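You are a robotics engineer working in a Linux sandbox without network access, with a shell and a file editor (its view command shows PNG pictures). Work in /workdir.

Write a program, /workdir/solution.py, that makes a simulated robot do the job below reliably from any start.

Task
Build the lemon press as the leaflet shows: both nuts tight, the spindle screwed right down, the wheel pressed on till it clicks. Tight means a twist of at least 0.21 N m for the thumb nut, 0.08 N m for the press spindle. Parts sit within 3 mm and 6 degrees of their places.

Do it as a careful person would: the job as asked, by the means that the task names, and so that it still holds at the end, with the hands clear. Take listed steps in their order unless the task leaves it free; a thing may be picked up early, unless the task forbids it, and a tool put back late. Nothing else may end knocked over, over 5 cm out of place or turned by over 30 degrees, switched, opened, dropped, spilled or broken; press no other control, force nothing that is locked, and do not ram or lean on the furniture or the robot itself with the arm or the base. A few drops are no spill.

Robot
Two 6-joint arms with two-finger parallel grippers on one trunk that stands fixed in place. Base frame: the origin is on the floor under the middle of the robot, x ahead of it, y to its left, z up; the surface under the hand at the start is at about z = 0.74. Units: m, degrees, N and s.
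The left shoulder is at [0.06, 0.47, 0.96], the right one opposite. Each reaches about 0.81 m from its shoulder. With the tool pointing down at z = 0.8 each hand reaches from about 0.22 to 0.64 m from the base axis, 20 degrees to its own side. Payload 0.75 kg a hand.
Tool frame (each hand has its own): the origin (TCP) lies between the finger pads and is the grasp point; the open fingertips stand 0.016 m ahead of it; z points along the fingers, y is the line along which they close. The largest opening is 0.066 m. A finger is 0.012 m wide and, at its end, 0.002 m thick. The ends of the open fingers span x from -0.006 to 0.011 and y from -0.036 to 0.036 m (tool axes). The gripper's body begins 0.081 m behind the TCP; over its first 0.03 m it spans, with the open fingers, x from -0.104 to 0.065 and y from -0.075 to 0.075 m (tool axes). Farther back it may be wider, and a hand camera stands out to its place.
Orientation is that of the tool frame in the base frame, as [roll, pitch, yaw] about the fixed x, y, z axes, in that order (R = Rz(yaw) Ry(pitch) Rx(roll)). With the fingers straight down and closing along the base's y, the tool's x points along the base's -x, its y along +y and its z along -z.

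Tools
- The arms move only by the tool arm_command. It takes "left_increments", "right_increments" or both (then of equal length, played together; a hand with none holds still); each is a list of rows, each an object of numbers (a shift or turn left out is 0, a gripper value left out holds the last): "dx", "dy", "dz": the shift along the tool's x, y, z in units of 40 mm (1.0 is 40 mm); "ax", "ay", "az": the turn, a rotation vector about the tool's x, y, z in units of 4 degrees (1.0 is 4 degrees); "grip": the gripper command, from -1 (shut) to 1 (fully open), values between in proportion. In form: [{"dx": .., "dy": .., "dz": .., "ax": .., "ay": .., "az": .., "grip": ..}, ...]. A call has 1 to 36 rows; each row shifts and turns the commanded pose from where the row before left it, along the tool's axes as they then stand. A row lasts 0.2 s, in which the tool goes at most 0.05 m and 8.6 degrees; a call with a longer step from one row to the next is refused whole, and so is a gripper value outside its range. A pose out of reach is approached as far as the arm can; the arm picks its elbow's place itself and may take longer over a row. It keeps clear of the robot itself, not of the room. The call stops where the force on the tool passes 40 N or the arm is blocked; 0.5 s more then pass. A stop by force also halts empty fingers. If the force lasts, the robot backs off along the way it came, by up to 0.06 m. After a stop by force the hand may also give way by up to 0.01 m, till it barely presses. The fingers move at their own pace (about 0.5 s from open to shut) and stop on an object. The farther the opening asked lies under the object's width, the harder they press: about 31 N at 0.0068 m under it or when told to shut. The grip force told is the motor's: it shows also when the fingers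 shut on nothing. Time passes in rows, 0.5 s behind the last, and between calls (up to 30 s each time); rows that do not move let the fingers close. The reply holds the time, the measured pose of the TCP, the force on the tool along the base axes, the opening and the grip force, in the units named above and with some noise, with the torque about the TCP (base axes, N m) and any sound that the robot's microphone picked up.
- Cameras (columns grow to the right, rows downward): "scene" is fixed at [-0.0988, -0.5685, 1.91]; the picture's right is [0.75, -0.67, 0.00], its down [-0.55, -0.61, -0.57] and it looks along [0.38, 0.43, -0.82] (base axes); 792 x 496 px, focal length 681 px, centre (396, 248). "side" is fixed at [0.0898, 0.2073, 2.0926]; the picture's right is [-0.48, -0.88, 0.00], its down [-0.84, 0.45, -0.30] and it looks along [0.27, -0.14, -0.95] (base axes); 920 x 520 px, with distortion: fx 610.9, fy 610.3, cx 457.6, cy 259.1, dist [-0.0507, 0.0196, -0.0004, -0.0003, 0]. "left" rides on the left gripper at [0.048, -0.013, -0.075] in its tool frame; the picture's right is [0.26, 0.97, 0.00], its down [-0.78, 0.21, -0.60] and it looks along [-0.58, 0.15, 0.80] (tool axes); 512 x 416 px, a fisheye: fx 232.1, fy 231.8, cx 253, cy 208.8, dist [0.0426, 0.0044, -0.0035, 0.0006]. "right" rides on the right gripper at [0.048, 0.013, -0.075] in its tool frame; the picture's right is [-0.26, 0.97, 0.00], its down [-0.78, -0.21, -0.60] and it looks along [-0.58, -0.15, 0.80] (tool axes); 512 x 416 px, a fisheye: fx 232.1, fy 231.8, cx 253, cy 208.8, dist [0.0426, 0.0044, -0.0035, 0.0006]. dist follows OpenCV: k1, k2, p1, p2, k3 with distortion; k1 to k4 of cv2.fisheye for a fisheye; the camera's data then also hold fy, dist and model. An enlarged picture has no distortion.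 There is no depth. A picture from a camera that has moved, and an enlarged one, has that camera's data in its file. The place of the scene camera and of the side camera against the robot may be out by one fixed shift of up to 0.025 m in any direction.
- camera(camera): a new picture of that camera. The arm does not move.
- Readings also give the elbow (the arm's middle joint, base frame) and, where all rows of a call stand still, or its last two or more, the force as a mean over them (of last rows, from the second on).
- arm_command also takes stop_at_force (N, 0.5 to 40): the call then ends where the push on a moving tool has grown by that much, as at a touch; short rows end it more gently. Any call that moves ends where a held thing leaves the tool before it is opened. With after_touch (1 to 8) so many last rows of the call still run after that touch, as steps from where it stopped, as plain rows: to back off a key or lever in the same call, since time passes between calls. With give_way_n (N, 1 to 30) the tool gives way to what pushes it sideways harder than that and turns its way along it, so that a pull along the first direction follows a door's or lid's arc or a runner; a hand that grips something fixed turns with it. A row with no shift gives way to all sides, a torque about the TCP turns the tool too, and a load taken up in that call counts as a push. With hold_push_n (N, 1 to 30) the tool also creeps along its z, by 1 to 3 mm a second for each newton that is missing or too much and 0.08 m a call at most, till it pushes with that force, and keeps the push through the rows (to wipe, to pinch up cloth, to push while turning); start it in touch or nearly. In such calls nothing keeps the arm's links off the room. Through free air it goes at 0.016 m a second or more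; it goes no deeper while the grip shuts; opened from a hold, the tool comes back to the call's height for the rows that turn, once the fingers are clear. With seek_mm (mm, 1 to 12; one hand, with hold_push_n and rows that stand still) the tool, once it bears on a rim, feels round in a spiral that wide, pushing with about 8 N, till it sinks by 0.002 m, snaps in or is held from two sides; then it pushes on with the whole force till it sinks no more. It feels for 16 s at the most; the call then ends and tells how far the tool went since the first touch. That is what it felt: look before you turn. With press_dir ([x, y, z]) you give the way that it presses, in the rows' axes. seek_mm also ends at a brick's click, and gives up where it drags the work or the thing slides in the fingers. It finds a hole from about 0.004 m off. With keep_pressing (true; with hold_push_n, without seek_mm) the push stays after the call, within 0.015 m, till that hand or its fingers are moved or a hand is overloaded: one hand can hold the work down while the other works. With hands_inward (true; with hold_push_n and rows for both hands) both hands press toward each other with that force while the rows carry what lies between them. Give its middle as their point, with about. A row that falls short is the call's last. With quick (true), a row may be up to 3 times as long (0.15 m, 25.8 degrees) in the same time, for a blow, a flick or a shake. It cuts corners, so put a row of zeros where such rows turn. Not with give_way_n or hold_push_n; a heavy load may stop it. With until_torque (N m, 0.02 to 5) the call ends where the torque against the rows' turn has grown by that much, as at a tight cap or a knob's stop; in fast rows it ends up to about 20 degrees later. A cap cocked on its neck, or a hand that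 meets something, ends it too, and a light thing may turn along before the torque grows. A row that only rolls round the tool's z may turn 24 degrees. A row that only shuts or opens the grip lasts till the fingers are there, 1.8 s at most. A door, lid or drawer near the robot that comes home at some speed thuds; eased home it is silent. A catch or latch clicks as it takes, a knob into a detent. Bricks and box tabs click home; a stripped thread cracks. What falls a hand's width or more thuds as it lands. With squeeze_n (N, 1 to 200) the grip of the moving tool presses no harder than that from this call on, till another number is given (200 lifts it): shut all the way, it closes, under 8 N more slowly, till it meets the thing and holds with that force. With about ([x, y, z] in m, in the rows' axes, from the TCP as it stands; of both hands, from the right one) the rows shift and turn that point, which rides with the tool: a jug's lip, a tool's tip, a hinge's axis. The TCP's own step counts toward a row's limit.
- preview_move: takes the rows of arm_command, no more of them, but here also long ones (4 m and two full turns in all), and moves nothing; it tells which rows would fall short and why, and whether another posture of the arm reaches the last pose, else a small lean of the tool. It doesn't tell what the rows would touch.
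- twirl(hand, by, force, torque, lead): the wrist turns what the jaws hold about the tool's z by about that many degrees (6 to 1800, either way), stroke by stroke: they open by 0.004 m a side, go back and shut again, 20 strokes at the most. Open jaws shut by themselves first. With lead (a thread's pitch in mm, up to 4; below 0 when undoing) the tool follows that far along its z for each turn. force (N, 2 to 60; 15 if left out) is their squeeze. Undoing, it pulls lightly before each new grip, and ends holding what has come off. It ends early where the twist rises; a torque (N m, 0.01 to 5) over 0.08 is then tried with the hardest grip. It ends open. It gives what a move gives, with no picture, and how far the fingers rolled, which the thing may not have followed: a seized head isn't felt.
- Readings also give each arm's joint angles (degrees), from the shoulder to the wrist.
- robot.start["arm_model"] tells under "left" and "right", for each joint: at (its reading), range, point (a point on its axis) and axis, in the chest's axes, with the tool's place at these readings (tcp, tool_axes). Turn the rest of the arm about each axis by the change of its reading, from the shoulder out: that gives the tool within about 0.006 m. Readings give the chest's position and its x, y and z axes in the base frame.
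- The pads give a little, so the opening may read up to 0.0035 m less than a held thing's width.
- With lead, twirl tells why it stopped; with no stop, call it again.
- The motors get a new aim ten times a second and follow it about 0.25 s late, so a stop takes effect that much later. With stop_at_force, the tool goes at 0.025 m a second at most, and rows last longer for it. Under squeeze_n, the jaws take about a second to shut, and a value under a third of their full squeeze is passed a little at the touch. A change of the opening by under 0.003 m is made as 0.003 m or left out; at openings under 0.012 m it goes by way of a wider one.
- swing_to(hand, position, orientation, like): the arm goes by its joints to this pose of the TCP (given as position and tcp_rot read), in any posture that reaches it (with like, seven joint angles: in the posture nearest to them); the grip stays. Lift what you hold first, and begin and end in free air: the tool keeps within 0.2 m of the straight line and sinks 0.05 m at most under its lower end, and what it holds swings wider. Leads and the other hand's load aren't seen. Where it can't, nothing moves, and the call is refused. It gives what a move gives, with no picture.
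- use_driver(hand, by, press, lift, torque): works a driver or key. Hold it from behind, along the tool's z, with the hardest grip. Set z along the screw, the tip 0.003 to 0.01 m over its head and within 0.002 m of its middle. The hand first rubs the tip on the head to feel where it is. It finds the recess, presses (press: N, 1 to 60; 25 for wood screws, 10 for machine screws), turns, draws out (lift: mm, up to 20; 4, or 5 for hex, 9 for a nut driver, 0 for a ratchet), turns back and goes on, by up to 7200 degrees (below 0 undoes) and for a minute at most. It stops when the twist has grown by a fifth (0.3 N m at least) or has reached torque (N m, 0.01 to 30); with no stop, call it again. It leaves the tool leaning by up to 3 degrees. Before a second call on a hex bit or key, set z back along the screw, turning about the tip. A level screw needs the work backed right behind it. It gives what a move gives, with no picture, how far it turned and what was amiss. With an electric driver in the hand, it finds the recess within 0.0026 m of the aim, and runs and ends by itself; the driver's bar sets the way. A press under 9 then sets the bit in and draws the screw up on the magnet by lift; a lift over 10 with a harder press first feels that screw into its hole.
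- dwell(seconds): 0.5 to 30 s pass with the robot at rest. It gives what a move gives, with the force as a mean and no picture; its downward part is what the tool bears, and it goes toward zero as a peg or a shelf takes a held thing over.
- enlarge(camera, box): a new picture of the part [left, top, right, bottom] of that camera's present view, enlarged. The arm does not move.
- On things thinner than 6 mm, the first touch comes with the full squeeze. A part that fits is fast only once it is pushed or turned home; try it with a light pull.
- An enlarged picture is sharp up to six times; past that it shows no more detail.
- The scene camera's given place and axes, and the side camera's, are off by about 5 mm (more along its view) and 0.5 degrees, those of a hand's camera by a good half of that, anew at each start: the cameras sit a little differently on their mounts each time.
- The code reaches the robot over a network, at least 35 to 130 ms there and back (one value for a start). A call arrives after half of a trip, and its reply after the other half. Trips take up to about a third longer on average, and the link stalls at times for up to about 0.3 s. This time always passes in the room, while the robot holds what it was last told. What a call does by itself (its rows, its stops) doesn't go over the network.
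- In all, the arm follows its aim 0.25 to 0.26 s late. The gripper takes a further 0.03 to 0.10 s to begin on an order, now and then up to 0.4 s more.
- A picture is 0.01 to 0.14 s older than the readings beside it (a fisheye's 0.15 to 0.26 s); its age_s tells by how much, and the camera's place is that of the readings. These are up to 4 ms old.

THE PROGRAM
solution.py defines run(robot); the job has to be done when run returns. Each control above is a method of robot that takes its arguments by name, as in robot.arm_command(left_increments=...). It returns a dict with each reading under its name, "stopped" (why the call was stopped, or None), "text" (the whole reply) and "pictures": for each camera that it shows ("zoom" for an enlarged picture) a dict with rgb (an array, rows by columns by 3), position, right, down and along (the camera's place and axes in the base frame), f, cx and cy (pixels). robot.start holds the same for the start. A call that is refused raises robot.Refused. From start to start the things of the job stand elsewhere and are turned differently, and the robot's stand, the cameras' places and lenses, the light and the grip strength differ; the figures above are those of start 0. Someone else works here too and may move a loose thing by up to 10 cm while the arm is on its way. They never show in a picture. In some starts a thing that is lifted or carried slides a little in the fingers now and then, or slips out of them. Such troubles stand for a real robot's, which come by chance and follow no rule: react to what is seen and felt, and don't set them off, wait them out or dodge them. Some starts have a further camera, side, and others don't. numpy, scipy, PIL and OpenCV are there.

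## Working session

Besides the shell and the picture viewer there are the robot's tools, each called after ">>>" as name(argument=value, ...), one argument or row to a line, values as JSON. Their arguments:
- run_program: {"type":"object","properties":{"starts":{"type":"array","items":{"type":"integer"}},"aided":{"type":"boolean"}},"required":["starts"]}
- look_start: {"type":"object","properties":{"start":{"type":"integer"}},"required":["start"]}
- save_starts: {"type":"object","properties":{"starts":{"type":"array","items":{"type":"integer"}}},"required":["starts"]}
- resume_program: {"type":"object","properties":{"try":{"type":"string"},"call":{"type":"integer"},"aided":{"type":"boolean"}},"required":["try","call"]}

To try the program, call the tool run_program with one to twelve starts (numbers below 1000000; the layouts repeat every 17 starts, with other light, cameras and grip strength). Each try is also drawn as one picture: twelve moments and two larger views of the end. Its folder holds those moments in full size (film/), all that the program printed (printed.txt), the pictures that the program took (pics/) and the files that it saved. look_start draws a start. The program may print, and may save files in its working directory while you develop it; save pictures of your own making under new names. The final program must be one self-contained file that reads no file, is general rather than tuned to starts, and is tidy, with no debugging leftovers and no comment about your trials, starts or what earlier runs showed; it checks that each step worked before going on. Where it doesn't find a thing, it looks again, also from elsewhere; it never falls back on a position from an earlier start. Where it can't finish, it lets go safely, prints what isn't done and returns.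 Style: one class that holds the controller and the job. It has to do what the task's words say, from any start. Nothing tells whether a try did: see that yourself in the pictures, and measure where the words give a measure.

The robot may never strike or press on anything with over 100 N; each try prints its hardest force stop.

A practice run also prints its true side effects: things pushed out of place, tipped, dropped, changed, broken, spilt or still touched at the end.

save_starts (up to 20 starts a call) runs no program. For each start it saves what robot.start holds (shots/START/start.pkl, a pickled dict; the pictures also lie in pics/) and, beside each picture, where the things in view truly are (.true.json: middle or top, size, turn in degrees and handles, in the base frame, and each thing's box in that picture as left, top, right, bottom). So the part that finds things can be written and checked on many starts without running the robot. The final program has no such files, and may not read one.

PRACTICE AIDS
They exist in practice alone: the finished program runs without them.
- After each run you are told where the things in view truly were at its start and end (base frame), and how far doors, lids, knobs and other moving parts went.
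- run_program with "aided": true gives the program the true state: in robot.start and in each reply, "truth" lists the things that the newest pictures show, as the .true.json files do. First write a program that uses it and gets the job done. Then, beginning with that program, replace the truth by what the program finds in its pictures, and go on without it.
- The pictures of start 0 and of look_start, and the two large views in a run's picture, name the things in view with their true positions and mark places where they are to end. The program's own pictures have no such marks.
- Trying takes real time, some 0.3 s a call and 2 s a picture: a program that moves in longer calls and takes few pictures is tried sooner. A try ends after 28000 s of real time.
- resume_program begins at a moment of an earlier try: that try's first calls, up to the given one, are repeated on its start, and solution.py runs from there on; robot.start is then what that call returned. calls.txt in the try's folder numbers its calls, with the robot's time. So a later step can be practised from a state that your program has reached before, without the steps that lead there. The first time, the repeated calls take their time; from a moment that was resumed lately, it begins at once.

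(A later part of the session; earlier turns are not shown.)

```bash
cd /workdir && cat src/50_motion.py src/55_plan.py
```

```text
    # ------------------------------------------------------------------------------------------------- motion

    @staticmethod
    def leads(arm, joints):
        """How far the aim has to lead each joint to overcome friction and weight: moving down, and moving up."""
        links = link_poses(arm.side, joints)
        lever = np.mean([length((links[k][:3, 3] - SHOULDER[arm.side])[:2]) for k in (3, 6)])
        elbow = (links[2][:2, 3] - SHOULDER[arm.side][:2]) @ links[0][:2, 0]
        down = [-0.14, -0.95 - 0.0018 * elbow - 0.0022 * lever, -0.72, -0.1, -0.22, -0.14]
        return np.array([down, [0.14, -0.3, -0.03, 0.1, 0.26, 0.14]]) + arm.trim

    def aims_along(self, arm, path):
        """The aims that make the joints follow a path of joint readings, one for each row."""
        aims, aim, last = [], arm.aim, arm.joints
        for joints in path:
            moving = np.abs(joints - last) > 0.04
            arm.heading = np.where(moving, np.sign(joints - last), arm.heading)
            down, up = self.leads(arm, joints)
            lead = np.where(arm.heading > 0, up, down)
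            if not aims and abs((last + lead - aim)[1]) > 0.8 and moving[1]:
                aims.append(np.where(moving, last + 0.85 * lead + 0.15 * (aim - last), aim))
            aim, last = np.where(moving, joints + lead, aim), np.where(moving, joints, last)
            aims.append(aim)
        return aims

    @staticmethod
    def rows_to(arm, aim):
        """The rows of arm_command that take the arm's aim to other joint angles."""
        for count in itertools.count(1):
            poses = [tool_pose(arm.side, joints) for joints in np.linspace(arm.aim, aim, count + 1)]
            steps = np.array([twist_between(*pair) for pair in zip(poses, poses[1:])])
            if length(steps[:, :3]).max() < 49 and length(steps[:, 3:]).max() < 8.5:
                arm.aim = aim
                return [dict(zip(("dx", "dy", "dz", "ax", "ay", "az"), (step / [40, 40, 40, 4, 4, 4]).tolist()))
                        for step in steps]

    def command(self, control, **arguments):
        """Calls one of the robot's controls and takes over its readings."""
        try:
            return self.note(control(**arguments))
        except self.robot.Refused as refusal:
            for arm in self.arms.values():
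                arm.aim, arm.aim_known = arm.joints, False
            raise self.Trouble(f"a move was refused: {refusal}") from refusal

    def play(self, moves, opening=None, **options):
        """Moves arms through their aims, given as (arm, aims), and raises Trouble if the robot stops the call."""
        rows = {arm.side: [row for aim in aims for row in self.rows_to(arm, aim)] for arm, aims in moves}
        count = max(map(len, rows.values()))
        for side_rows in rows.values():
            side_rows += [{"dx": 0.0}] * (count - len(side_rows))
            if opening is not None:
                side_rows[0] = dict(side_rows[0], grip=float(np.clip(2 * opening / WIDEST - 1, -1, 1)))
        for first in range(0, count, 36):
            reply = self.command(self.robot.arm_command, **options,
                                 **{side + "_increments": side_rows[first:first + 36] for side, side_rows in rows.items()})
            if reply["stopped"]:
                raise self.Trouble(f"the arm was stopped: {reply['stopped']}")
            if "out of reach" in reply["text"] or "leant on" in reply["text"]:
                for arm, _ in moves:
                    arm.aim, arm.aim_known = arm.joints, False
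                raise self.Trouble("the arm could not go where it was sent")
        return reply

    def follow(self, arm, path, opening=None, rest=0, **options):
        aims = self.aims_along(arm, path)
        return self.play([(arm, aims + aims[-1:] * rest)], opening, **options)

    def set_grip(self, arm, opening, **options):
        return self.play([(arm, [arm.aim])], opening, **options)

    @staticmethod
    def sweep(side, start, end, speed=38.0):
        """Joint angles for each row of a smooth move; the speed is the most millimetres in a row."""
        samples = [tool_pose(side, joints) for joints in np.linspace(start, end, 5)]
        steps = np.array([twist_between(*pair) for pair in zip(samples, samples[1:])])
        count = int(4 * max(length(steps[:, :3]).max() / speed, length(steps[:, 3:]).max() / 7.5)) + 2
        pace = np.minimum(np.minimum(np.arange(count) + 1, count - np.arange(count)), 2.0)
        return list(start + np.outer(np.cumsum(pace) / pace.sum(), end - start))

    def line(self, arm, start, end, speed):
        """Joint readings for each row of a straight move of the tool."""
        step = twist_between(start, end)
        count = int(max(length(step[:3]) / speed, length(step[3:]) / 4)) + 1
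        path = [self.joints_for(arm, start @ pose_of(step * (k + 1) / count)) for k in range(count)]
        if any(joints is None for joints in path):
            raise self.Trouble("a pose is out of reach")
        return path

    def learn_friction(self, arm, before):
        """After a free move: adapts the leads to how far the joints that moved have stayed behind their aims."""
        moved = arm.joints - before
        for joint in np.flatnonzero((np.abs(moved) > 0.25) & (np.sign(moved) == arm.heading)):
            way = int(moved[joint] > 0)
            miss = (arm.aim - arm.joints - self.leads(arm, arm.joints)[way])[joint]
            arm.trim[way, joint] += 0.15 * np.clip(miss, -0.4, 0.4)

    def settle(self, arm, goal, tolerance=0.7, spot=(0, 0, 0), lever=0.0, height=0.35):
        """Corrects the tool's pose at a spot in its axes, by those joints that gain more than their friction spoils.
        The lever tells how far from the spot a turn about the vertical matters, and height how much the height does."""
        weights = np.array([1, 1, height, 0.5, 0.5, max(0.3, lever * RADIAN)])
        for _ in range(4):
            here, before = self.where(arm) @ shift(*spot), arm.joints
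            miss = weights * (np.kron(np.eye(2), here[:3, :3]) @ twist_between(here, goal @ shift(*spot)))
            effects = weights[:, None] * (adjoint(shift(*-here[:3, 3])) @ joint_twists(arm.side, before + arm.errors[:6]))
            options = []
            for used in itertools.product((0, 1), repeat=6):
                change = np.linalg.lstsq(effects * used, miss, rcond=1e-4)[0] * used
                scatter = JOINT_SCATTER * used * np.where(np.sign(change) == arm.heading, 1, 1.7)
                options.append((length(np.r_[miss - effects @ change, scatter * length(effects.T)]), change))
            change = min(options, key=lambda option: option[0])[1]
            if length(miss) < tolerance or not change.any():
                return
            down, up = self.leads(arm, before)
            aim = np.where((change != 0) & (np.sign(change) != arm.heading), before + np.where(change > 0, up, down), arm.aim) + change
            arm.heading = np.where(change, np.sign(change), arm.heading)
            self.play([(arm, np.linspace(arm.aim, aim, 4)[1:])])
            self.learn_friction(arm, before)

    def roll(self, arm, degrees, pace=23.0, rest=0, **options):
        """Turns the wrist alone, clockwise as the tool looks; the pace is the most degrees in a row."""
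        count = int(abs(degrees) / pace) + 1
        rows = [{"az": degrees / count / 4}] * count + [{"az": 0.0}] * rest
        arm.aim = arm.aim + np.eye(6)[5] * degrees * JOINT_SIGNS[arm.side]
        return self.command(self.robot.arm_command, **options, **{arm.side + "_increments": rows})

    def push(self, arm, point, force):
        """Presses straight down at a point, by leading each joint as far as its friction and softness ask."""
        torques = -force * (adjoint(shift(*-point)) @ joint_twists(arm.side, arm.joints))[2] / RADIAN / 1000
        down, up = self.leads(arm, arm.joints)
        aim = arm.joints + (up + down) / 2 + np.clip(torques, -1, 1) * (up - down) / 2 + torques / STIFFNESS
        return self.play([(arm, np.linspace(arm.aim, aim, 5)[1:])])

    def slide(self, arm, goal, speed=12.0, **options):
        """Moves the tool straight to a pose."""
        return self.follow(arm, self.line(arm, self.where(arm), goal, speed), **options)

    def renew_aim(self, arm):
        """In free air: tells the robot outright an aim that holds the arm still, after a call that has left it unknown."""
        if not arm.aim_known:
            arm.aim, arm.aim_known, arm.heading = arm.joints + self.leads(arm, arm.joints).mean(axis=0), True, np.zeros(6)
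            pose = tool_pose(arm.side, arm.aim)
            self.command(self.robot.swing_to, hand=arm.side, position=(pose[:3, 3] / 1000).tolist(), like=np.insert(arm.aim, 2, 0).tolist(),
                         orientation=Rotation.from_matrix(pose[:3, :3]).as_euler("xyz", True).tolist())
            if not arm.aim_known:
                raise self.Trouble("the arm is not free to move")
    # ----------------------------------------------------------------------------------------------- planning

    def map_clutter(self, views):
        """Finds the table's edges and the room that other things take: all that no view sees the table through."""
        grid = np.stack(np.meshgrid(np.arange(180, 820, 8.0), np.arange(-760, 700, 8.0), TABLE + np.arange(0, 300, 15.0),
                                    indexing="ij"), axis=-1).astype(np.float32)
        free, taken = np.zeros(grid.shape[:3], bool), np.zeros(grid.shape[:2], int)
        for view in views:
            self.revisit(view)
            table, dark = self.colour_map(view, "table"), self.colour_map(view, "dark")
            pixels = self.project(view.picture, place_points(invert(self.where(view.camera)), grid))
            column, row = np.moveaxis(np.int32(pixels + 0.5).clip(0, np.subtract(dark.shape[::-1], 1)), -1, 0)
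            inside = self.in_frame(view.picture, pixels)
            free |= inside & (cv2.erode(table, None) > 0.5)[row, column]
            known = self.silhouette(view, [body for body in self.bodies if body.shape and body.kind != "palm"])
            strange = cv2.dilate(np.maximum(np.maximum(table, dark), known), np.ones((5, 5))) < 0.3
            taken += (inside & strange[row, column])[..., 0]
        self.revisit(self.latest)
        bare = grid[cv2.morphologyEx(np.uint8(free[..., 0]), cv2.MORPH_OPEN, np.ones((3, 3))) > 0][:, 0]
        self.front, self.left_edge = np.percentile(bare[:, 0], 0.5) - 6, np.percentile(bare[:, 1], 99.8)
        on_top = (grid[..., 0, 0] > self.front + 12) & (grid[..., 0, 1] < self.left_edge - 12)
        apart = cKDTree(self.obstacles(*self.arms.values())[:, :2]).query(grid[..., 0, :2])[0] > 14
        columns = cv2.morphologyEx(np.uint8((taken > 0) & ~free[..., 0] & on_top & apart), cv2.MORPH_OPEN, np.ones((2, 2)))
        solid = np.logical_and.accumulate(~free, axis=2) & (cv2.dilate(columns, None) > 0)[..., None]
        self.clutter = np.vstack([PLATFORM, grid[solid & ~binary_erosion(solid)] + 7 * UP])

    def obstacles(self, *apart):
        """Points on everything but these bodies and arms and what they carry."""
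        left_out = {id(member) for body in apart for member in self.members(body)}
        return np.vstack([self.clutter] + [place_points(self.where(body), body.shape.skin[body.shape.normals[:, 2] > -0.9])
                                           for body in self.bodies if body.shape and id(body) not in left_out])

    def room(self, arm, pose, opening, points, load=None, grazing=False):
        """How far a hand at a pose, and a load in it, stay from the table and from the points; 30 at most.
        Fingers that are allowed to graze need only just clear the table."""
        parts = [(arm.palm, pose)] + [(finger, pose @ shift(y=sign * opening / 2)) for sign, finger in zip((-1, 1), arm.fingers)]
        least = 30.0
        for part, at in parts + ([(load, pose @ load.pose)] if load else []):
            shape = part.shape
            height = (shape.corners @ at[2, :3]).min() + at[2, 3] - TABLE
            least = min(least, 12 * (height - 1) if grazing and part.kind == "finger" else height)
            near = points[np.abs((points - at[:3, 3]) @ at[:3, 2] - shape.middle[2]) < shape.half[2] + least]
            near = place_points(invert(at), near)
            gaps = (np.abs(near - shape.middle) - shape.half).max(axis=1)
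            least = min(least, -depth_in(shape.planes, near[gaps < least]).max(initial=-30))
        return least

    def effort(self, arm, poses, reserve=True):
        """How hard a hand finds it to take these poses: stretch, lean and twist. Infinite if it cannot,
        or if that leaves no reserve for corrections."""
        joints, spare = [], reserve * np.array([5, 4, 9, 5, 5, 5])
        for pose in poses:
            joints.append(self.joints_for(arm, pose))
            if joints[-1] is None or np.any(joints[-1] < LOWEST_JOINTS + spare) or np.any(joints[-1] > HIGHEST_JOINTS - spare):
                return np.inf
        _, _, elbow, roll, pitch, twist = np.abs(joints).T
        return ((max(0, 55 - elbow.min()) / 22) ** 2 + (angle_between(poses[0][:3, 2], -UP) / 40) ** 2
                + (twist.max() / 170) ** 4 + (roll.max() / 90) ** 2 + max(0, 30 - pitch.min()) / 15)

    @staticmethod
    def pick_poses(pose, rise):
        """The tool's poses for taking a thing: standing off, coming in, grasping, lifting."""
        return [pose @ shift(z=-STAND_OFF), pose @ shift(z=-STAND_OFF / 2), pose, shift(z=rise) @ pose]

    @staticmethod
    def put_poses(pose, goal):
        """The tool's poses for putting a thing in: hovering, going down, letting go, backing off."""
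        return [shift(z=goal.entry + HOVER) @ pose, shift(z=goal.entry / 2 + goal.drop) @ pose,
                shift(z=goal.drop) @ pose, shift(z=goal.drop) @ pose @ shift(z=-STAND_OFF)]

    def plan(self, body, start, goal, fresh=False):
        """The best arm, grasp and seat for taking a body from a pose, or from the hand that holds it, to a goal."""
        holder = next((arm for arm in self.arms.values() if arm.held is body and arm.side in goal.sides and not fresh), None)
        if holder and goal.parent and (holder.grasp.use not in goal.uses or self.is_askew(holder)):
            return None
        if holder:
            choices = [(holder, Record(**dict(vars(holder.grasp), pose=invert(body.pose))))]
        else:
            choices = [(self.arms[side], grasp) for side in goal.sides for grasp in GRASPS[body.kind] if grasp.use in goal.uses]
        seats, known, options = goal.seat @ np.array(goal.alike), {}, []
        rise = body.rise if fresh or all(arm.held is not body for arm in self.arms.values()) else 0

        def cached(name, arm, pose, compute):
            key = name, arm.side, (pose[:3].round(2) + 0.0).tobytes()
            if key not in known:
                known[key] = compute()
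            return known[key]

        for arm, grasp in choices:
            pick = start @ grasp.pose
            first = 0.0 if holder else self.effort(arm, self.pick_poses(pick, rise)) if pick[2, 2] < -0.55 else np.inf
            if first < np.inf:
                for seat, put in zip(seats, self.where(goal.parent) @ seats @ grasp.pose):
                    if put[2, 2] < -0.55:
                        second = cached("effort", arm, put, lambda: self.effort(arm, self.put_poses(put, goal), not holder))
                        wrist = abs(self.twist_of(arm, put) - self.twist_of(arm, pick)) / 400
                        options.append(Record(cost=first + second + wrist + grasp.cost, arm=arm, grasp=grasp, seat=seat, pick=pick, put=put))
        points = self.obstacles(body, *self.arms.values())
        at_pick = points if rise else self.obstacles(body, self.other(body.parent))
        own, best = place_points(start, body.shape.skin), None
        for option in sorted((option for option in options if option.cost < np.inf), key=lambda option: option.cost):
            if best and option.cost > best.cost - 0.02:
                break
            arm, grasp = option.arm, option.grasp
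            room = cached("put", arm, option.put, lambda: min(
                self.room(arm, shift(z=3 * bool(holder)) @ pose, grasp.width + 2 * RELEASE, points, grazing=True)
                for pose in self.put_poses(option.put, goal))) + bool(holder)
            if room > 1.2 and not holder:
                room = min(room, cached("pick", arm, option.pick, lambda: min(
                    [self.room(arm, pose, grasp.opening, at_pick, grazing=True) for pose in self.pick_poses(option.pick, rise)]
                    + [30 * (self.room(arm, option.pick, grasp.opening, own) > 1.2)])))
            option.cost += max(0, 7 - room) / 6 + max(0, 18 - room) / 60
            if room > 1.2 and (best is None or option.cost < best.cost):
                best = option
        return best

    @staticmethod
    def twist_of(arm, pose):
        """Roughly the wrist's angle for a pose of the tool."""
        outward = pose[:2, 3] - SHOULDER[arm.side][:2]
        return np.arctan2(outward[0] * pose[1, 1] - outward[1] * pose[0, 1], outward @ pose[:2, 1]) / RADIAN % 360 - 90

    def free_poses(self, body, sides, keep_clear):
        """Poses in which a body has room on the table, those first that are roomy, near and handy for these arms."""
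        spots = np.array(list(itertools.product(np.arange(self.front, 640, 12), np.arange(-620, self.left_edge, 12))))
        others = cKDTree(np.vstack([self.obstacles(body, *self.arms.values())[:, :2], *keep_clear]))

        def spare(points):
            return np.minimum(others.query(points)[0], np.minimum(points[:, 0] - self.front, self.left_edge - points[:, 1]) + 8)

        room = spare(spots) - body.shape.half[:2].min()
        cost = (np.maximum(0, 45 - room) + length(spots - self.where(body)[:2, 3]) / 20
                + sum(np.abs(length(spots - SHOULDER[side][:2]) - 420).clip(70) for side in sides) / 3)
        tried = []
        for spot in spots[np.argsort(cost)][room[np.argsort(cost)] > 9]:
            if len(tried) < 8 and all(length(spot - other) > 40 for other in tried):
                poses = [on_table(*spot, yaw) @ shift(*-place_points(resting, body.shape.middle)[:2]) @ resting
                         for resting, period in RESTINGS[body.kind] for yaw in range(0, period or 1, 30)]
                poses = [pose for pose in poses if spare(place_points(pose, body.shape.skin[::5])[:, :2]).min() > 9]
                tried += [spot] * bool(poses)
                yield from poses

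    def raised(self, arm, pose, height, pull):
        """Joint readings for the tool lifted to a height and drawn toward the shoulder, at least by the pull."""
        inward, rise = unit((SHOULDER[arm.side] - pose[:3, 3]) * [1, 1, 0]), max(0, height - pose[2, 3])
        for distance in np.arange(pull, 300 * bool(rise or pull), 10):
            joints = self.joints_for(arm, shift(*inward * distance + rise * UP) @ pose)
            if joints is not None and joints[2] > LOWEST_JOINTS[2] + 5:
                return joints
        return self.line(arm, pose, pose, 1)[0]

    def exposure(self, arm, path):
        """What a way costs: its length, and with a load also how far that would fall and how near to the table's edge."""
        if not arm.held:
            return len(path)
        x, y, z = np.transpose([place_points(self.pose_for(arm, joints) @ arm.held.pose, arm.held.shape.middle) for joints in path[::2]])
        return len(path) * np.mean(1 + 6 * (z - TABLE) / np.minimum(x - self.front, self.left_edge - y).clip(30, 200))

    def low_stops(self, arm, goal):
        """Poses on the way to a goal up to which a load may be carried without rising much."""
        step, height = self.line(arm, goal, goal, 1)[0] - arm.joints, self.where(arm)[2, 3] + 15
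        poses = [self.pose_for(arm, arm.joints + share * step) for share in (0.35, 0.6) if arm.held and goal[2, 3] > height + 50]
        poses = [shift(z=height - pose[2, 3]) @ pose for pose in poses]
        return [pose for pose in poses if self.effort(arm, [pose]) < np.inf]

    def route(self, arm, goal, opening):
        """Joint readings, one for each row, that take the tool to a pose clear of everything."""
        start, points = self.where(arm), self.obstacles(arm)
        slack = np.array([self.room(arm, pose, opening, points, arm.held) - 3 for pose in (start, goal)])

        def is_clear(path, margin):
            for k in np.argsort(np.arange(len(path)) % 4, kind="stable"):
                pose = self.pose_for(arm, path[k])
                away = [length(pose[:3, 3] - at[:3, 3]) + angle_between(pose[:3, 0], at[:3, 0]) for at in (start, goal)]
                if self.room(arm, pose, opening, points, arm.held) < min(margin, *(slack + 0.1 * np.array(away))):
                    return False
            return True

        def paths_between(first, last):
            for height, (slant, pull) in itertools.product(TABLE + np.array([0, 70, 110, 150, 190, 230, 280, 330]),
                                                           ((0, 0), (0, 70), (30, 30), (70, 70), (0, 160), (30, 160))):
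                stops = [arm.joints] + [self.raised(arm, *stop) for stop in ((first, 0, 0), (first, height, slant), (first, height, pull),
                                                                             (last, height, pull), (last, height, slant), (last, 0, 0))]
                stops += self.line(arm, goal, goal, 1)
                yield [joints for pair in zip(stops, stops[1:]) if np.abs(pair[1] - pair[0]).max() > 0.3
                       for joints in self.sweep(arm.side, *pair)] or stops[-1:]

        def roomier(pose):
            asides = [pose] + [shift(*step, 10) @ pose for step in circle(30, corners=12)]
            return max((aside for aside in asides if aside is pose or self.effort(arm, [aside], False) < np.inf),
                       key=lambda aside: min(20, self.room(arm, aside, opening, points, arm.held)))

        for margins, sidestep in (((22, 12, 5), False), ((12, 5, 1), True)):
            ends = [map(roomier, (start, goal))] if sidestep else [(first, goal) for first in [start] + self.low_stops(arm, goal)]
            paths = sorted((path for pair in ends for path in paths_between(*pair)), key=lambda path: self.exposure(arm, path))
            for margin, path in itertools.product(margins, paths):
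                if is_clear(path, margin):
                    return path
        raise self.Trouble("there is no clear way for the hand")

    def travel(self, arm, goal, opening=None):
        """Takes the tool to a pose through free air. An arm that is too hemmed in to renew its aim does so there."""
        with contextlib.suppress(self.Trouble):
            self.renew_aim(arm)
        path = self.route(arm, goal, max(arm.opening, opening or 0))
        before = path[max(0, len(path) - 3)]
        self.follow(arm, path, opening, rest=1)
        self.learn_friction(arm, before)
        arm.parked = False
        self.renew_aim(arm)

    def park(self, *arms):
        for arm in arms:
            if not arm.parked:
                self.travel(arm, leaning(arm.side, SHOULDER[arm.side] * [1, 0.8, 1] + [190, 0, 50]))
                arm.parked = True
```

```bash
cd /workdir && cat src/60_handling.py
```

```text
    # ----------------------------------------------------------------------------------------------- handling

    def look(self, arm):
        arm.view = self.make_view(self.robot.camera(camera=arm.side)["pictures"][arm.side], arm.camera)
        return arm.view

    def confirm(self, view, body, *spreads):
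        """Looks for a body where it should be, allowing it more play only where that fits clearly better.
        True if it shows there in its colours."""
        recall = best = self.remember()
        needed = 0.55
        for spread in spreads or [np.zeros(6)]:
            self.loosen(body, spread)
            share = self.observe(view, body)
            if share > needed and self.resemblance(view, [body])[1] > max(0.15, 1.1 - share):
                best, needed = self.remember(), share + 0.13
            recall()
            if needed > 0.88:
                break
        best()
        return best is not recall

    def root_of(self, body):
        return body if body.parent is None or body.parent.kind == "arm" else self.root_of(body.parent)

    def sight(self, view, body):
        """True if a resting body, or what it stands in, shows about where it should be."""
        root = self.root_of(body)
        if root.parent is not None:
            return self.confirm(view, body, *SLIPS)
        nudge = FLAT * [1, 1, 0, 0, 0, 40 / root.shape.radius]
        found = self.confirm(view, root, 0.4 * nudge, 4 * nudge)
        return found if root is body else self.confirm(view, body)

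    def shows(self, arm, marks):
        """True if enough of one of the marks lies open to the arm's camera to tell where it is."""
        return any(len(self.edges(arm.view, mark.shape, invert(self.where(arm.camera)) @ self.where(mark),
                                  self.screens(arm.camera, mark))[0]) > 70 for mark in marks)

    def vantage(self, arm, hover, marks):
        """The pose nearest to a hover from which the marks show past the load."""
        points = self.obstacles(arm, self.other(arm))
        offsets = sorted(itertools.product((0, -45, 45, -90, 90), (0, -45, 45, -90, 90), (0, 45, 120, 160)), key=length)
        try:
            for offset in offsets:
                pose = shift(*offset) @ hover
                if self.effort(arm, [pose]) < np.inf and (not any(offset) or self.room(arm, pose, arm.opening, points, arm.held) > 8):
                    arm.joints = self.joints_for(arm, pose)
                    if self.shows(arm, marks):
                        return pose
        finally:
            arm.joints = self.latest.stances[BOTH.index(arm.side)][0]
        return hover

    def holds(self, arm, view):
        return arm.opening > arm.grasp.width - 7 and self.confirm(view, arm.held, *SLIPS)

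    @staticmethod
    def is_askew(arm):
        """True if the load has turned or slid so far in the fingers that it has to be taken anew."""
        tilt = angle_between(arm.held.pose[:3, 2], arm.grasp.pose[2, :3])
        slide = place_points(arm.held.pose, arm.grasp.pose[:3, 3])
        return tilt > 20 or (arm.grasp.use == "twirl" and (tilt > 6 or length(slide * [1.6, 0, 1]) > 5.5))

    def watch_load(self, arm, marks=()):
        """Looks how the load sits in the fingers and where the marks are that it is to meet."""
        view = self.look(arm)
        if not self.holds(arm, view):
            raise self.Trouble(f"the {arm.held.kind} is not in the fingers as it should be")
        if marks and not any([self.sight(view, marks[0])] + [self.confirm(view, mark) for mark in marks[1:]]) \
                and self.shows(arm, marks):
            self.lost = self.root_of(marks[0])
            raise self.Trouble(f"the {marks[0].kind} is not where it was")

    def close_in(self, arm, body, grasp):
        """Brings the open fingers round a body by sight and shuts them."""
        planned = self.where(body) @ grasp.pose
        self.travel(arm, planned @ shift(z=-STAND_OFF), grasp.opening)
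        for distance in (STAND_OFF / 2, 0):
            if not self.sight(self.look(arm), body):
                self.lost = body
                raise self.Trouble(f"the {body.kind} is not where it was")
            goal = self.where(body) @ grasp.pose
            if np.abs(twist_between(planned, goal)).max() > 9:
                raise self.Trouble(f"the {body.kind} has been moved")
            if not distance:
                self.settle(arm, goal @ shift(z=-STAND_OFF / 2), 2.5)
            self.slide(arm, goal @ shift(z=-distance - 1), 7, rest=1)
        self.settle(arm, goal, 0.9 if grasp.use == "twirl" else 1.2, height=0.6)
        self.set_grip(arm, 0)
        if abs(arm.opening + 1.5 - grasp.width) > 4:
            self.let_go(arm, grasp.opening)
            raise self.Trouble(f"the fingers missed the {body.kind}")

    def pick(self, arm, body, grasp):
        """Takes a body from where it rests, or from the other hand."""
        giver = self.other(arm)
        if giver.held is not body:
            self.park(giver)
        self.close_in(arm, body, grasp)
        along = twist_between(self.where(arm), self.where(body) @ grasp.pose) * [1, 0, 1, 0, 1, 0]
        self.put(body, arm, pose_of(along) @ invert(grasp.pose), [0.5, 0.25, 0.5, 1.5, 0.7, 0.7], kept=[1, 0, 1, 0, 1, 0])
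        arm.held, arm.grasp = body, grasp
        if giver.held is body:
            self.let_go(giver, giver.grasp.opening + 10)
            self.park(giver)
        else:
            self.slide(arm, shift(z=body.rise) @ self.where(arm), 6, rest=1)
        self.watch_load(arm)

    def let_go(self, arm, opening):
        arm.held, arm.aim_known = None, False
        self.set_grip(arm, opening)
        self.slide(arm, self.where(arm) @ shift(z=-STAND_OFF), 9, rest=1)

    def other(self, arm):
        return self.arms["right" if arm.side == "left" else "left"]

    def lower(self, arm, pose, speed=4.0):
        """Goes down to a pose in short stages, pressing a little if need be, and tells how far above it the tool stays."""
        distance = self.where(arm)[2, 3] - pose[2, 3]
        for height in np.linspace(distance, 0, int(max(distance, 0) / 18) + 2)[1:]:
            stage = shift(z=height) @ pose
            self.slide(arm, stage, speed)
            lag = self.where(arm)[2, 3] - stage[2, 3]
            if lag > (5 if height else 2):
                self.play([(arm, [arm.aim + (self.line(arm, stage, stage, 1)[0] - arm.joints) * min(1, 6 / lag)])])
                if self.where(arm)[2, 3] > stage[2, 3] + 5:
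                    break
        return self.where(arm)[2, 3] - pose[2, 3]

    def above(self, arm, goal, seat, height):
        """The tool's pose that holds its load at a height over its seat."""
        return self.where(goal.parent) @ shift(z=height) @ seat @ invert(arm.held.pose)

    def line_up(self, arm, goal, seat, aside=(0, 0)):
        """Brings the load's foot by sight to just over where it enters."""
        for _ in range(3):
            self.slide(arm, self.above(arm, goal, seat, goal.entry + 7), 6, rest=1)
            before = self.above(arm, goal, seat, 0)
            self.watch_load(arm, goal.marks)
            if np.abs(twist_between(before, self.above(arm, goal, seat, 0))).max() < 2.5:
                break
        foot = place_points(arm.held.pose @ invert(seat), (seat @ shift(*arm.held.shape.middle))[:3, 3] * [1, 1, 0]
                            + UP * place_points(seat, arm.held.shape.corners)[:, 2].min())
        self.settle(arm, shift(*aside) @ self.above(arm, goal, seat, goal.entry + 3), 0.7, foot,
                    arm.held.shape.half[0] * (arm.held.kind not in ROUND))

    def enter(self, arm, goal, seat):
        """Starts the load into its seat, trying a little aside where it bears on a rim or gives way in the fingers."""
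        depth = min(goal.lead_in, goal.entry - goal.drop)
        for aside in itertools.islice(goal.pecks, len(PECKS)):
            self.line_up(arm, goal, seat, aside)
            if goal.parent and self.is_askew(arm):
                self.back_out(arm, goal, seat, "has shifted in the fingers")
            lag = self.lower(arm, shift(*aside) @ self.above(arm, goal, seat, goal.entry - depth))
            if depth < 4:
                return
            if lag < 0.5 * depth:
                self.watch_load(arm)
                load = invert(self.where(goal.parent)) @ self.where(arm.held)
                if place_points(load - seat, arm.held.shape.corners)[:, 2].max() < goal.entry - depth + goal.slack:
                    return
        self.back_out(arm, goal, seat, "does not go in")

    def back_out(self, arm, goal, seat, complaint):
        """Lifts a load that is stuck straight out of its seat, and raises Trouble."""
        load = invert(self.where(goal.parent)) @ self.where(arm.held)
        rise = goal.entry + HOVER - place_points(load - seat, arm.held.shape.corners)[:, 2].min()
        self.slide(arm, shift(z=rise) @ self.where(arm), 7)
        raise self.Trouble(f"the {arm.held.kind} {complaint}")

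    def put_in(self, arm, goal, seat):
        """Lowers the load into its seat and lets go."""
        body = arm.held
        self.enter(arm, goal, seat)
        if self.lower(arm, self.above(arm, goal, seat, goal.drop - 1.5), 6) > 4.5:
            self.back_out(arm, goal, seat, "sticks on its way in")
        if goal.drop:
            self.slide(arm, shift(z=1.5) @ self.where(arm), 3)
        self.release(arm, goal, seat)
        self.check_seat(arm, body, goal)

    def release(self, arm, goal, seat):
        self.put(arm.held, goal.parent, seat, goal.play, kept=FLAT * (goal.parent is None))
        arm.held.rise = max(RISE, goal.entry + 10)
        self.let_go(arm, arm.grasp.width + 2 * RELEASE)

    @staticmethod
    def seated(body, goal):
        """True if the belief has the body in its seat."""
        if goal.parent is None or body.parent is not goal.parent or goal.loose:
            return False
        offset = place_points(body.pose, body.shape.middle) - place_points(goal.seat, body.shape.middle)
        offset[2] -= np.clip(offset[2], 0, goal.thread)
        turns = [twist_between(goal.seat @ alike, body.pose)[3:] * [1, 1, body.kind not in ROUND] for alike in goal.alike]
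        return length(offset) < 2.2 + goal.play[0] and length(np.array(turns)).min() < 5

    def check_seat(self, arm, body, goal):
        """Raises Trouble unless the body shows in its seat."""
        view = self.look(arm)
        for mark in goal.marks:
            self.confirm(view, mark)
        recall = self.remember()
        if not (self.confirm(view, body, *SEAT_DOUBTS) if goal.parent else self.sight(view, body)):
            self.lost = body
            raise self.Trouble(f"the {body.kind} is not where it was put")
        if goal.parent:
            if not self.seated(body, goal):
                raise self.Trouble(f"the {body.kind} is not seated")
            recall()
            self.confirm(view, body)

    @staticmethod
    def goal_for(body, parent, seat, **details):
        """Where a body is to go. Heights are counted from the seat: at the entry it meets its counterpart, at the drop
        it is let go, at the thread it begins to screw. It goes freely by the lead-in at least, and has caught on
        something if a corner stays behind by more than the slack. The play tells how loosely it sits. The marks are
        looked at on the way in. A push fit is loose until it has snapped in."""
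        return Record(**{**dict(parent=parent, seat=seat, alike=ALIKE[body.kind], entry=0.0, drop=0.0, thread=0.0,
                                lead_in=7.0, slack=5.5, play=FLAT * [0.4, 0.4, 0, 0, 0, 0.5], marks=[], loose=False,
                                sides=BOTH, uses=("carry", "twirl"), pecks=itertools.cycle(PECKS), finish=None), **details})

    def set_aside(self, body, goal, keep_clear=()):
        """Moves a body to a free spot on the table from where one grasp takes it to its goal, if it has one.
        For a body that has fallen over, it may have to do if that grasp sets it upright."""
        start, holders = self.where(body), [arm for arm in self.arms.values() if arm.held is body]
        rightings = (False, True) if max((start @ alike)[2, 2] for alike in goal.alike) > -0.7 else (True,)
        if not holders and not self.plan(body, start, self.goal_for(body, None, shift(z=2) @ start, uses=ON_TABLE)):
            self.lost = body
            raise self.Trouble(f"the {body.kind} lies out of the hands' reach")
        for righting, sides in itertools.product(rightings, dict.fromkeys([tuple(goal.sides), BOTH, *zip(BOTH)])):
            for pose in self.free_poses(body, sides, keep_clear):
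                stop = self.goal_for(body, None, pose, uses=ON_TABLE, sides=[arm.side for arm in holders] or BOTH)
                onward = self.goal_for(body, None, on_table(*pose[:2, 3]), uses=ON_TABLE) if righting else goal
                if self.plan(body, start, stop) and (goal.seat is None or self.plan(body, pose, onward, fresh=True)):
                    return self.carry(body, stop)
        self.lost = body
        for arm in holders:
            self.put_down(arm)
        raise self.Trouble(f"no hand can take the {body.kind} where it belongs")

    def fetch(self, body, goal):
        """Takes a body and holds it over its goal; gives the arm and the seat."""
        if self.is_missing(body):
            self.lost = self.root_of(body)
            raise self.Trouble(f"the {self.lost.kind} has not been found")
        plan = self.plan(body, self.where(body), goal)
        for _ in range(2):
            if plan is None:
                self.set_aside(body, goal)
                plan = self.plan(body, self.where(body), goal)
        if plan and plan.arm.held is not body:
            self.pick(plan.arm, body, plan.grasp)
            plan = self.plan(body, self.where(body), goal)
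        if plan is None:
            raise self.Trouble(f"the {body.kind} cannot be taken to its place from where it is")
        arm, seat = plan.arm, plan.seat
        if goal.parent:
            body.places = [(goal.parent, seat)] + [place for place in body.places if place[0] is not goal.parent]
        self.park(self.other(arm))
        hover = self.above(arm, goal, seat, goal.entry + HOVER)
        vantage = self.vantage(arm, hover, goal.marks) if goal.marks else hover
        self.travel(arm, vantage)
        self.watch_load(arm, goal.marks)
        moved = self.above(arm, goal, seat, goal.entry + HOVER)
        if np.abs(twist_between(vantage, moved)).max() > 8:
            self.travel(arm, moved)
        return arm, seat

    def carry(self, body, goal):
        if not self.seated(body, goal):
            arm, seat = self.fetch(body, goal)
            (goal.finish or self.put_in)(arm, goal, seat)

    def persist(self, action, *arguments):
        """Tries an action until it works, and between tries sorts out what has gone wrong."""
        for tries_left in range(8, -1, -1):
            try:
                return action(*arguments)
            except self.Trouble:
                if not tries_left:
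                    raise
            self.recover()

    def put_down(self, arm):
        """Lowers whatever the fingers hold onto a free part of the table until it touches, and lets go."""
        body, tool = arm.held, self.where(arm)
        height = length(place_points(body.pose, body.shape.corners)).max() + 10
        for spot in self.free_poses(body, [arm.side], ()):
            for pose in (shift(*spot[:3, 3] - self.where(body)[:3, 3]) @ tool, leaning(arm.side, spot[:3, 3])):
                steps = [shift(z=TABLE + z - pose[2, 3]) @ pose for z in np.arange(height, 20, -5)]
                if self.effort(arm, steps) < np.inf and self.room(arm, steps[-1], WIDEST, self.obstacles(arm), grazing=True) > 3:
                    self.travel(arm, steps[0])
                    any(self.lower(arm, step) > 3.5 for step in steps)
                    self.put(body, None, self.where(body), np.zeros(6))
                    return self.let_go(arm, min(WIDEST, arm.opening + 20))
        raise self.Trouble(f"there is no room to put the {body.kind} down")

    def recover(self):
        """Frees a hand whose load is gone or askew, and searches for what is missing."""
        for arm in self.arms.values():
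            if arm.held and not self.holds(arm, self.look(arm)):
                self.lost = arm.held
                if arm.opening > 0.2:
                    self.put_down(arm)
                else:
                    self.put(self.lost, None, self.where(self.lost), np.zeros(6))
                    arm.held = None
        if self.lost:
            self.search(self.lost)
            self.lost = None
```

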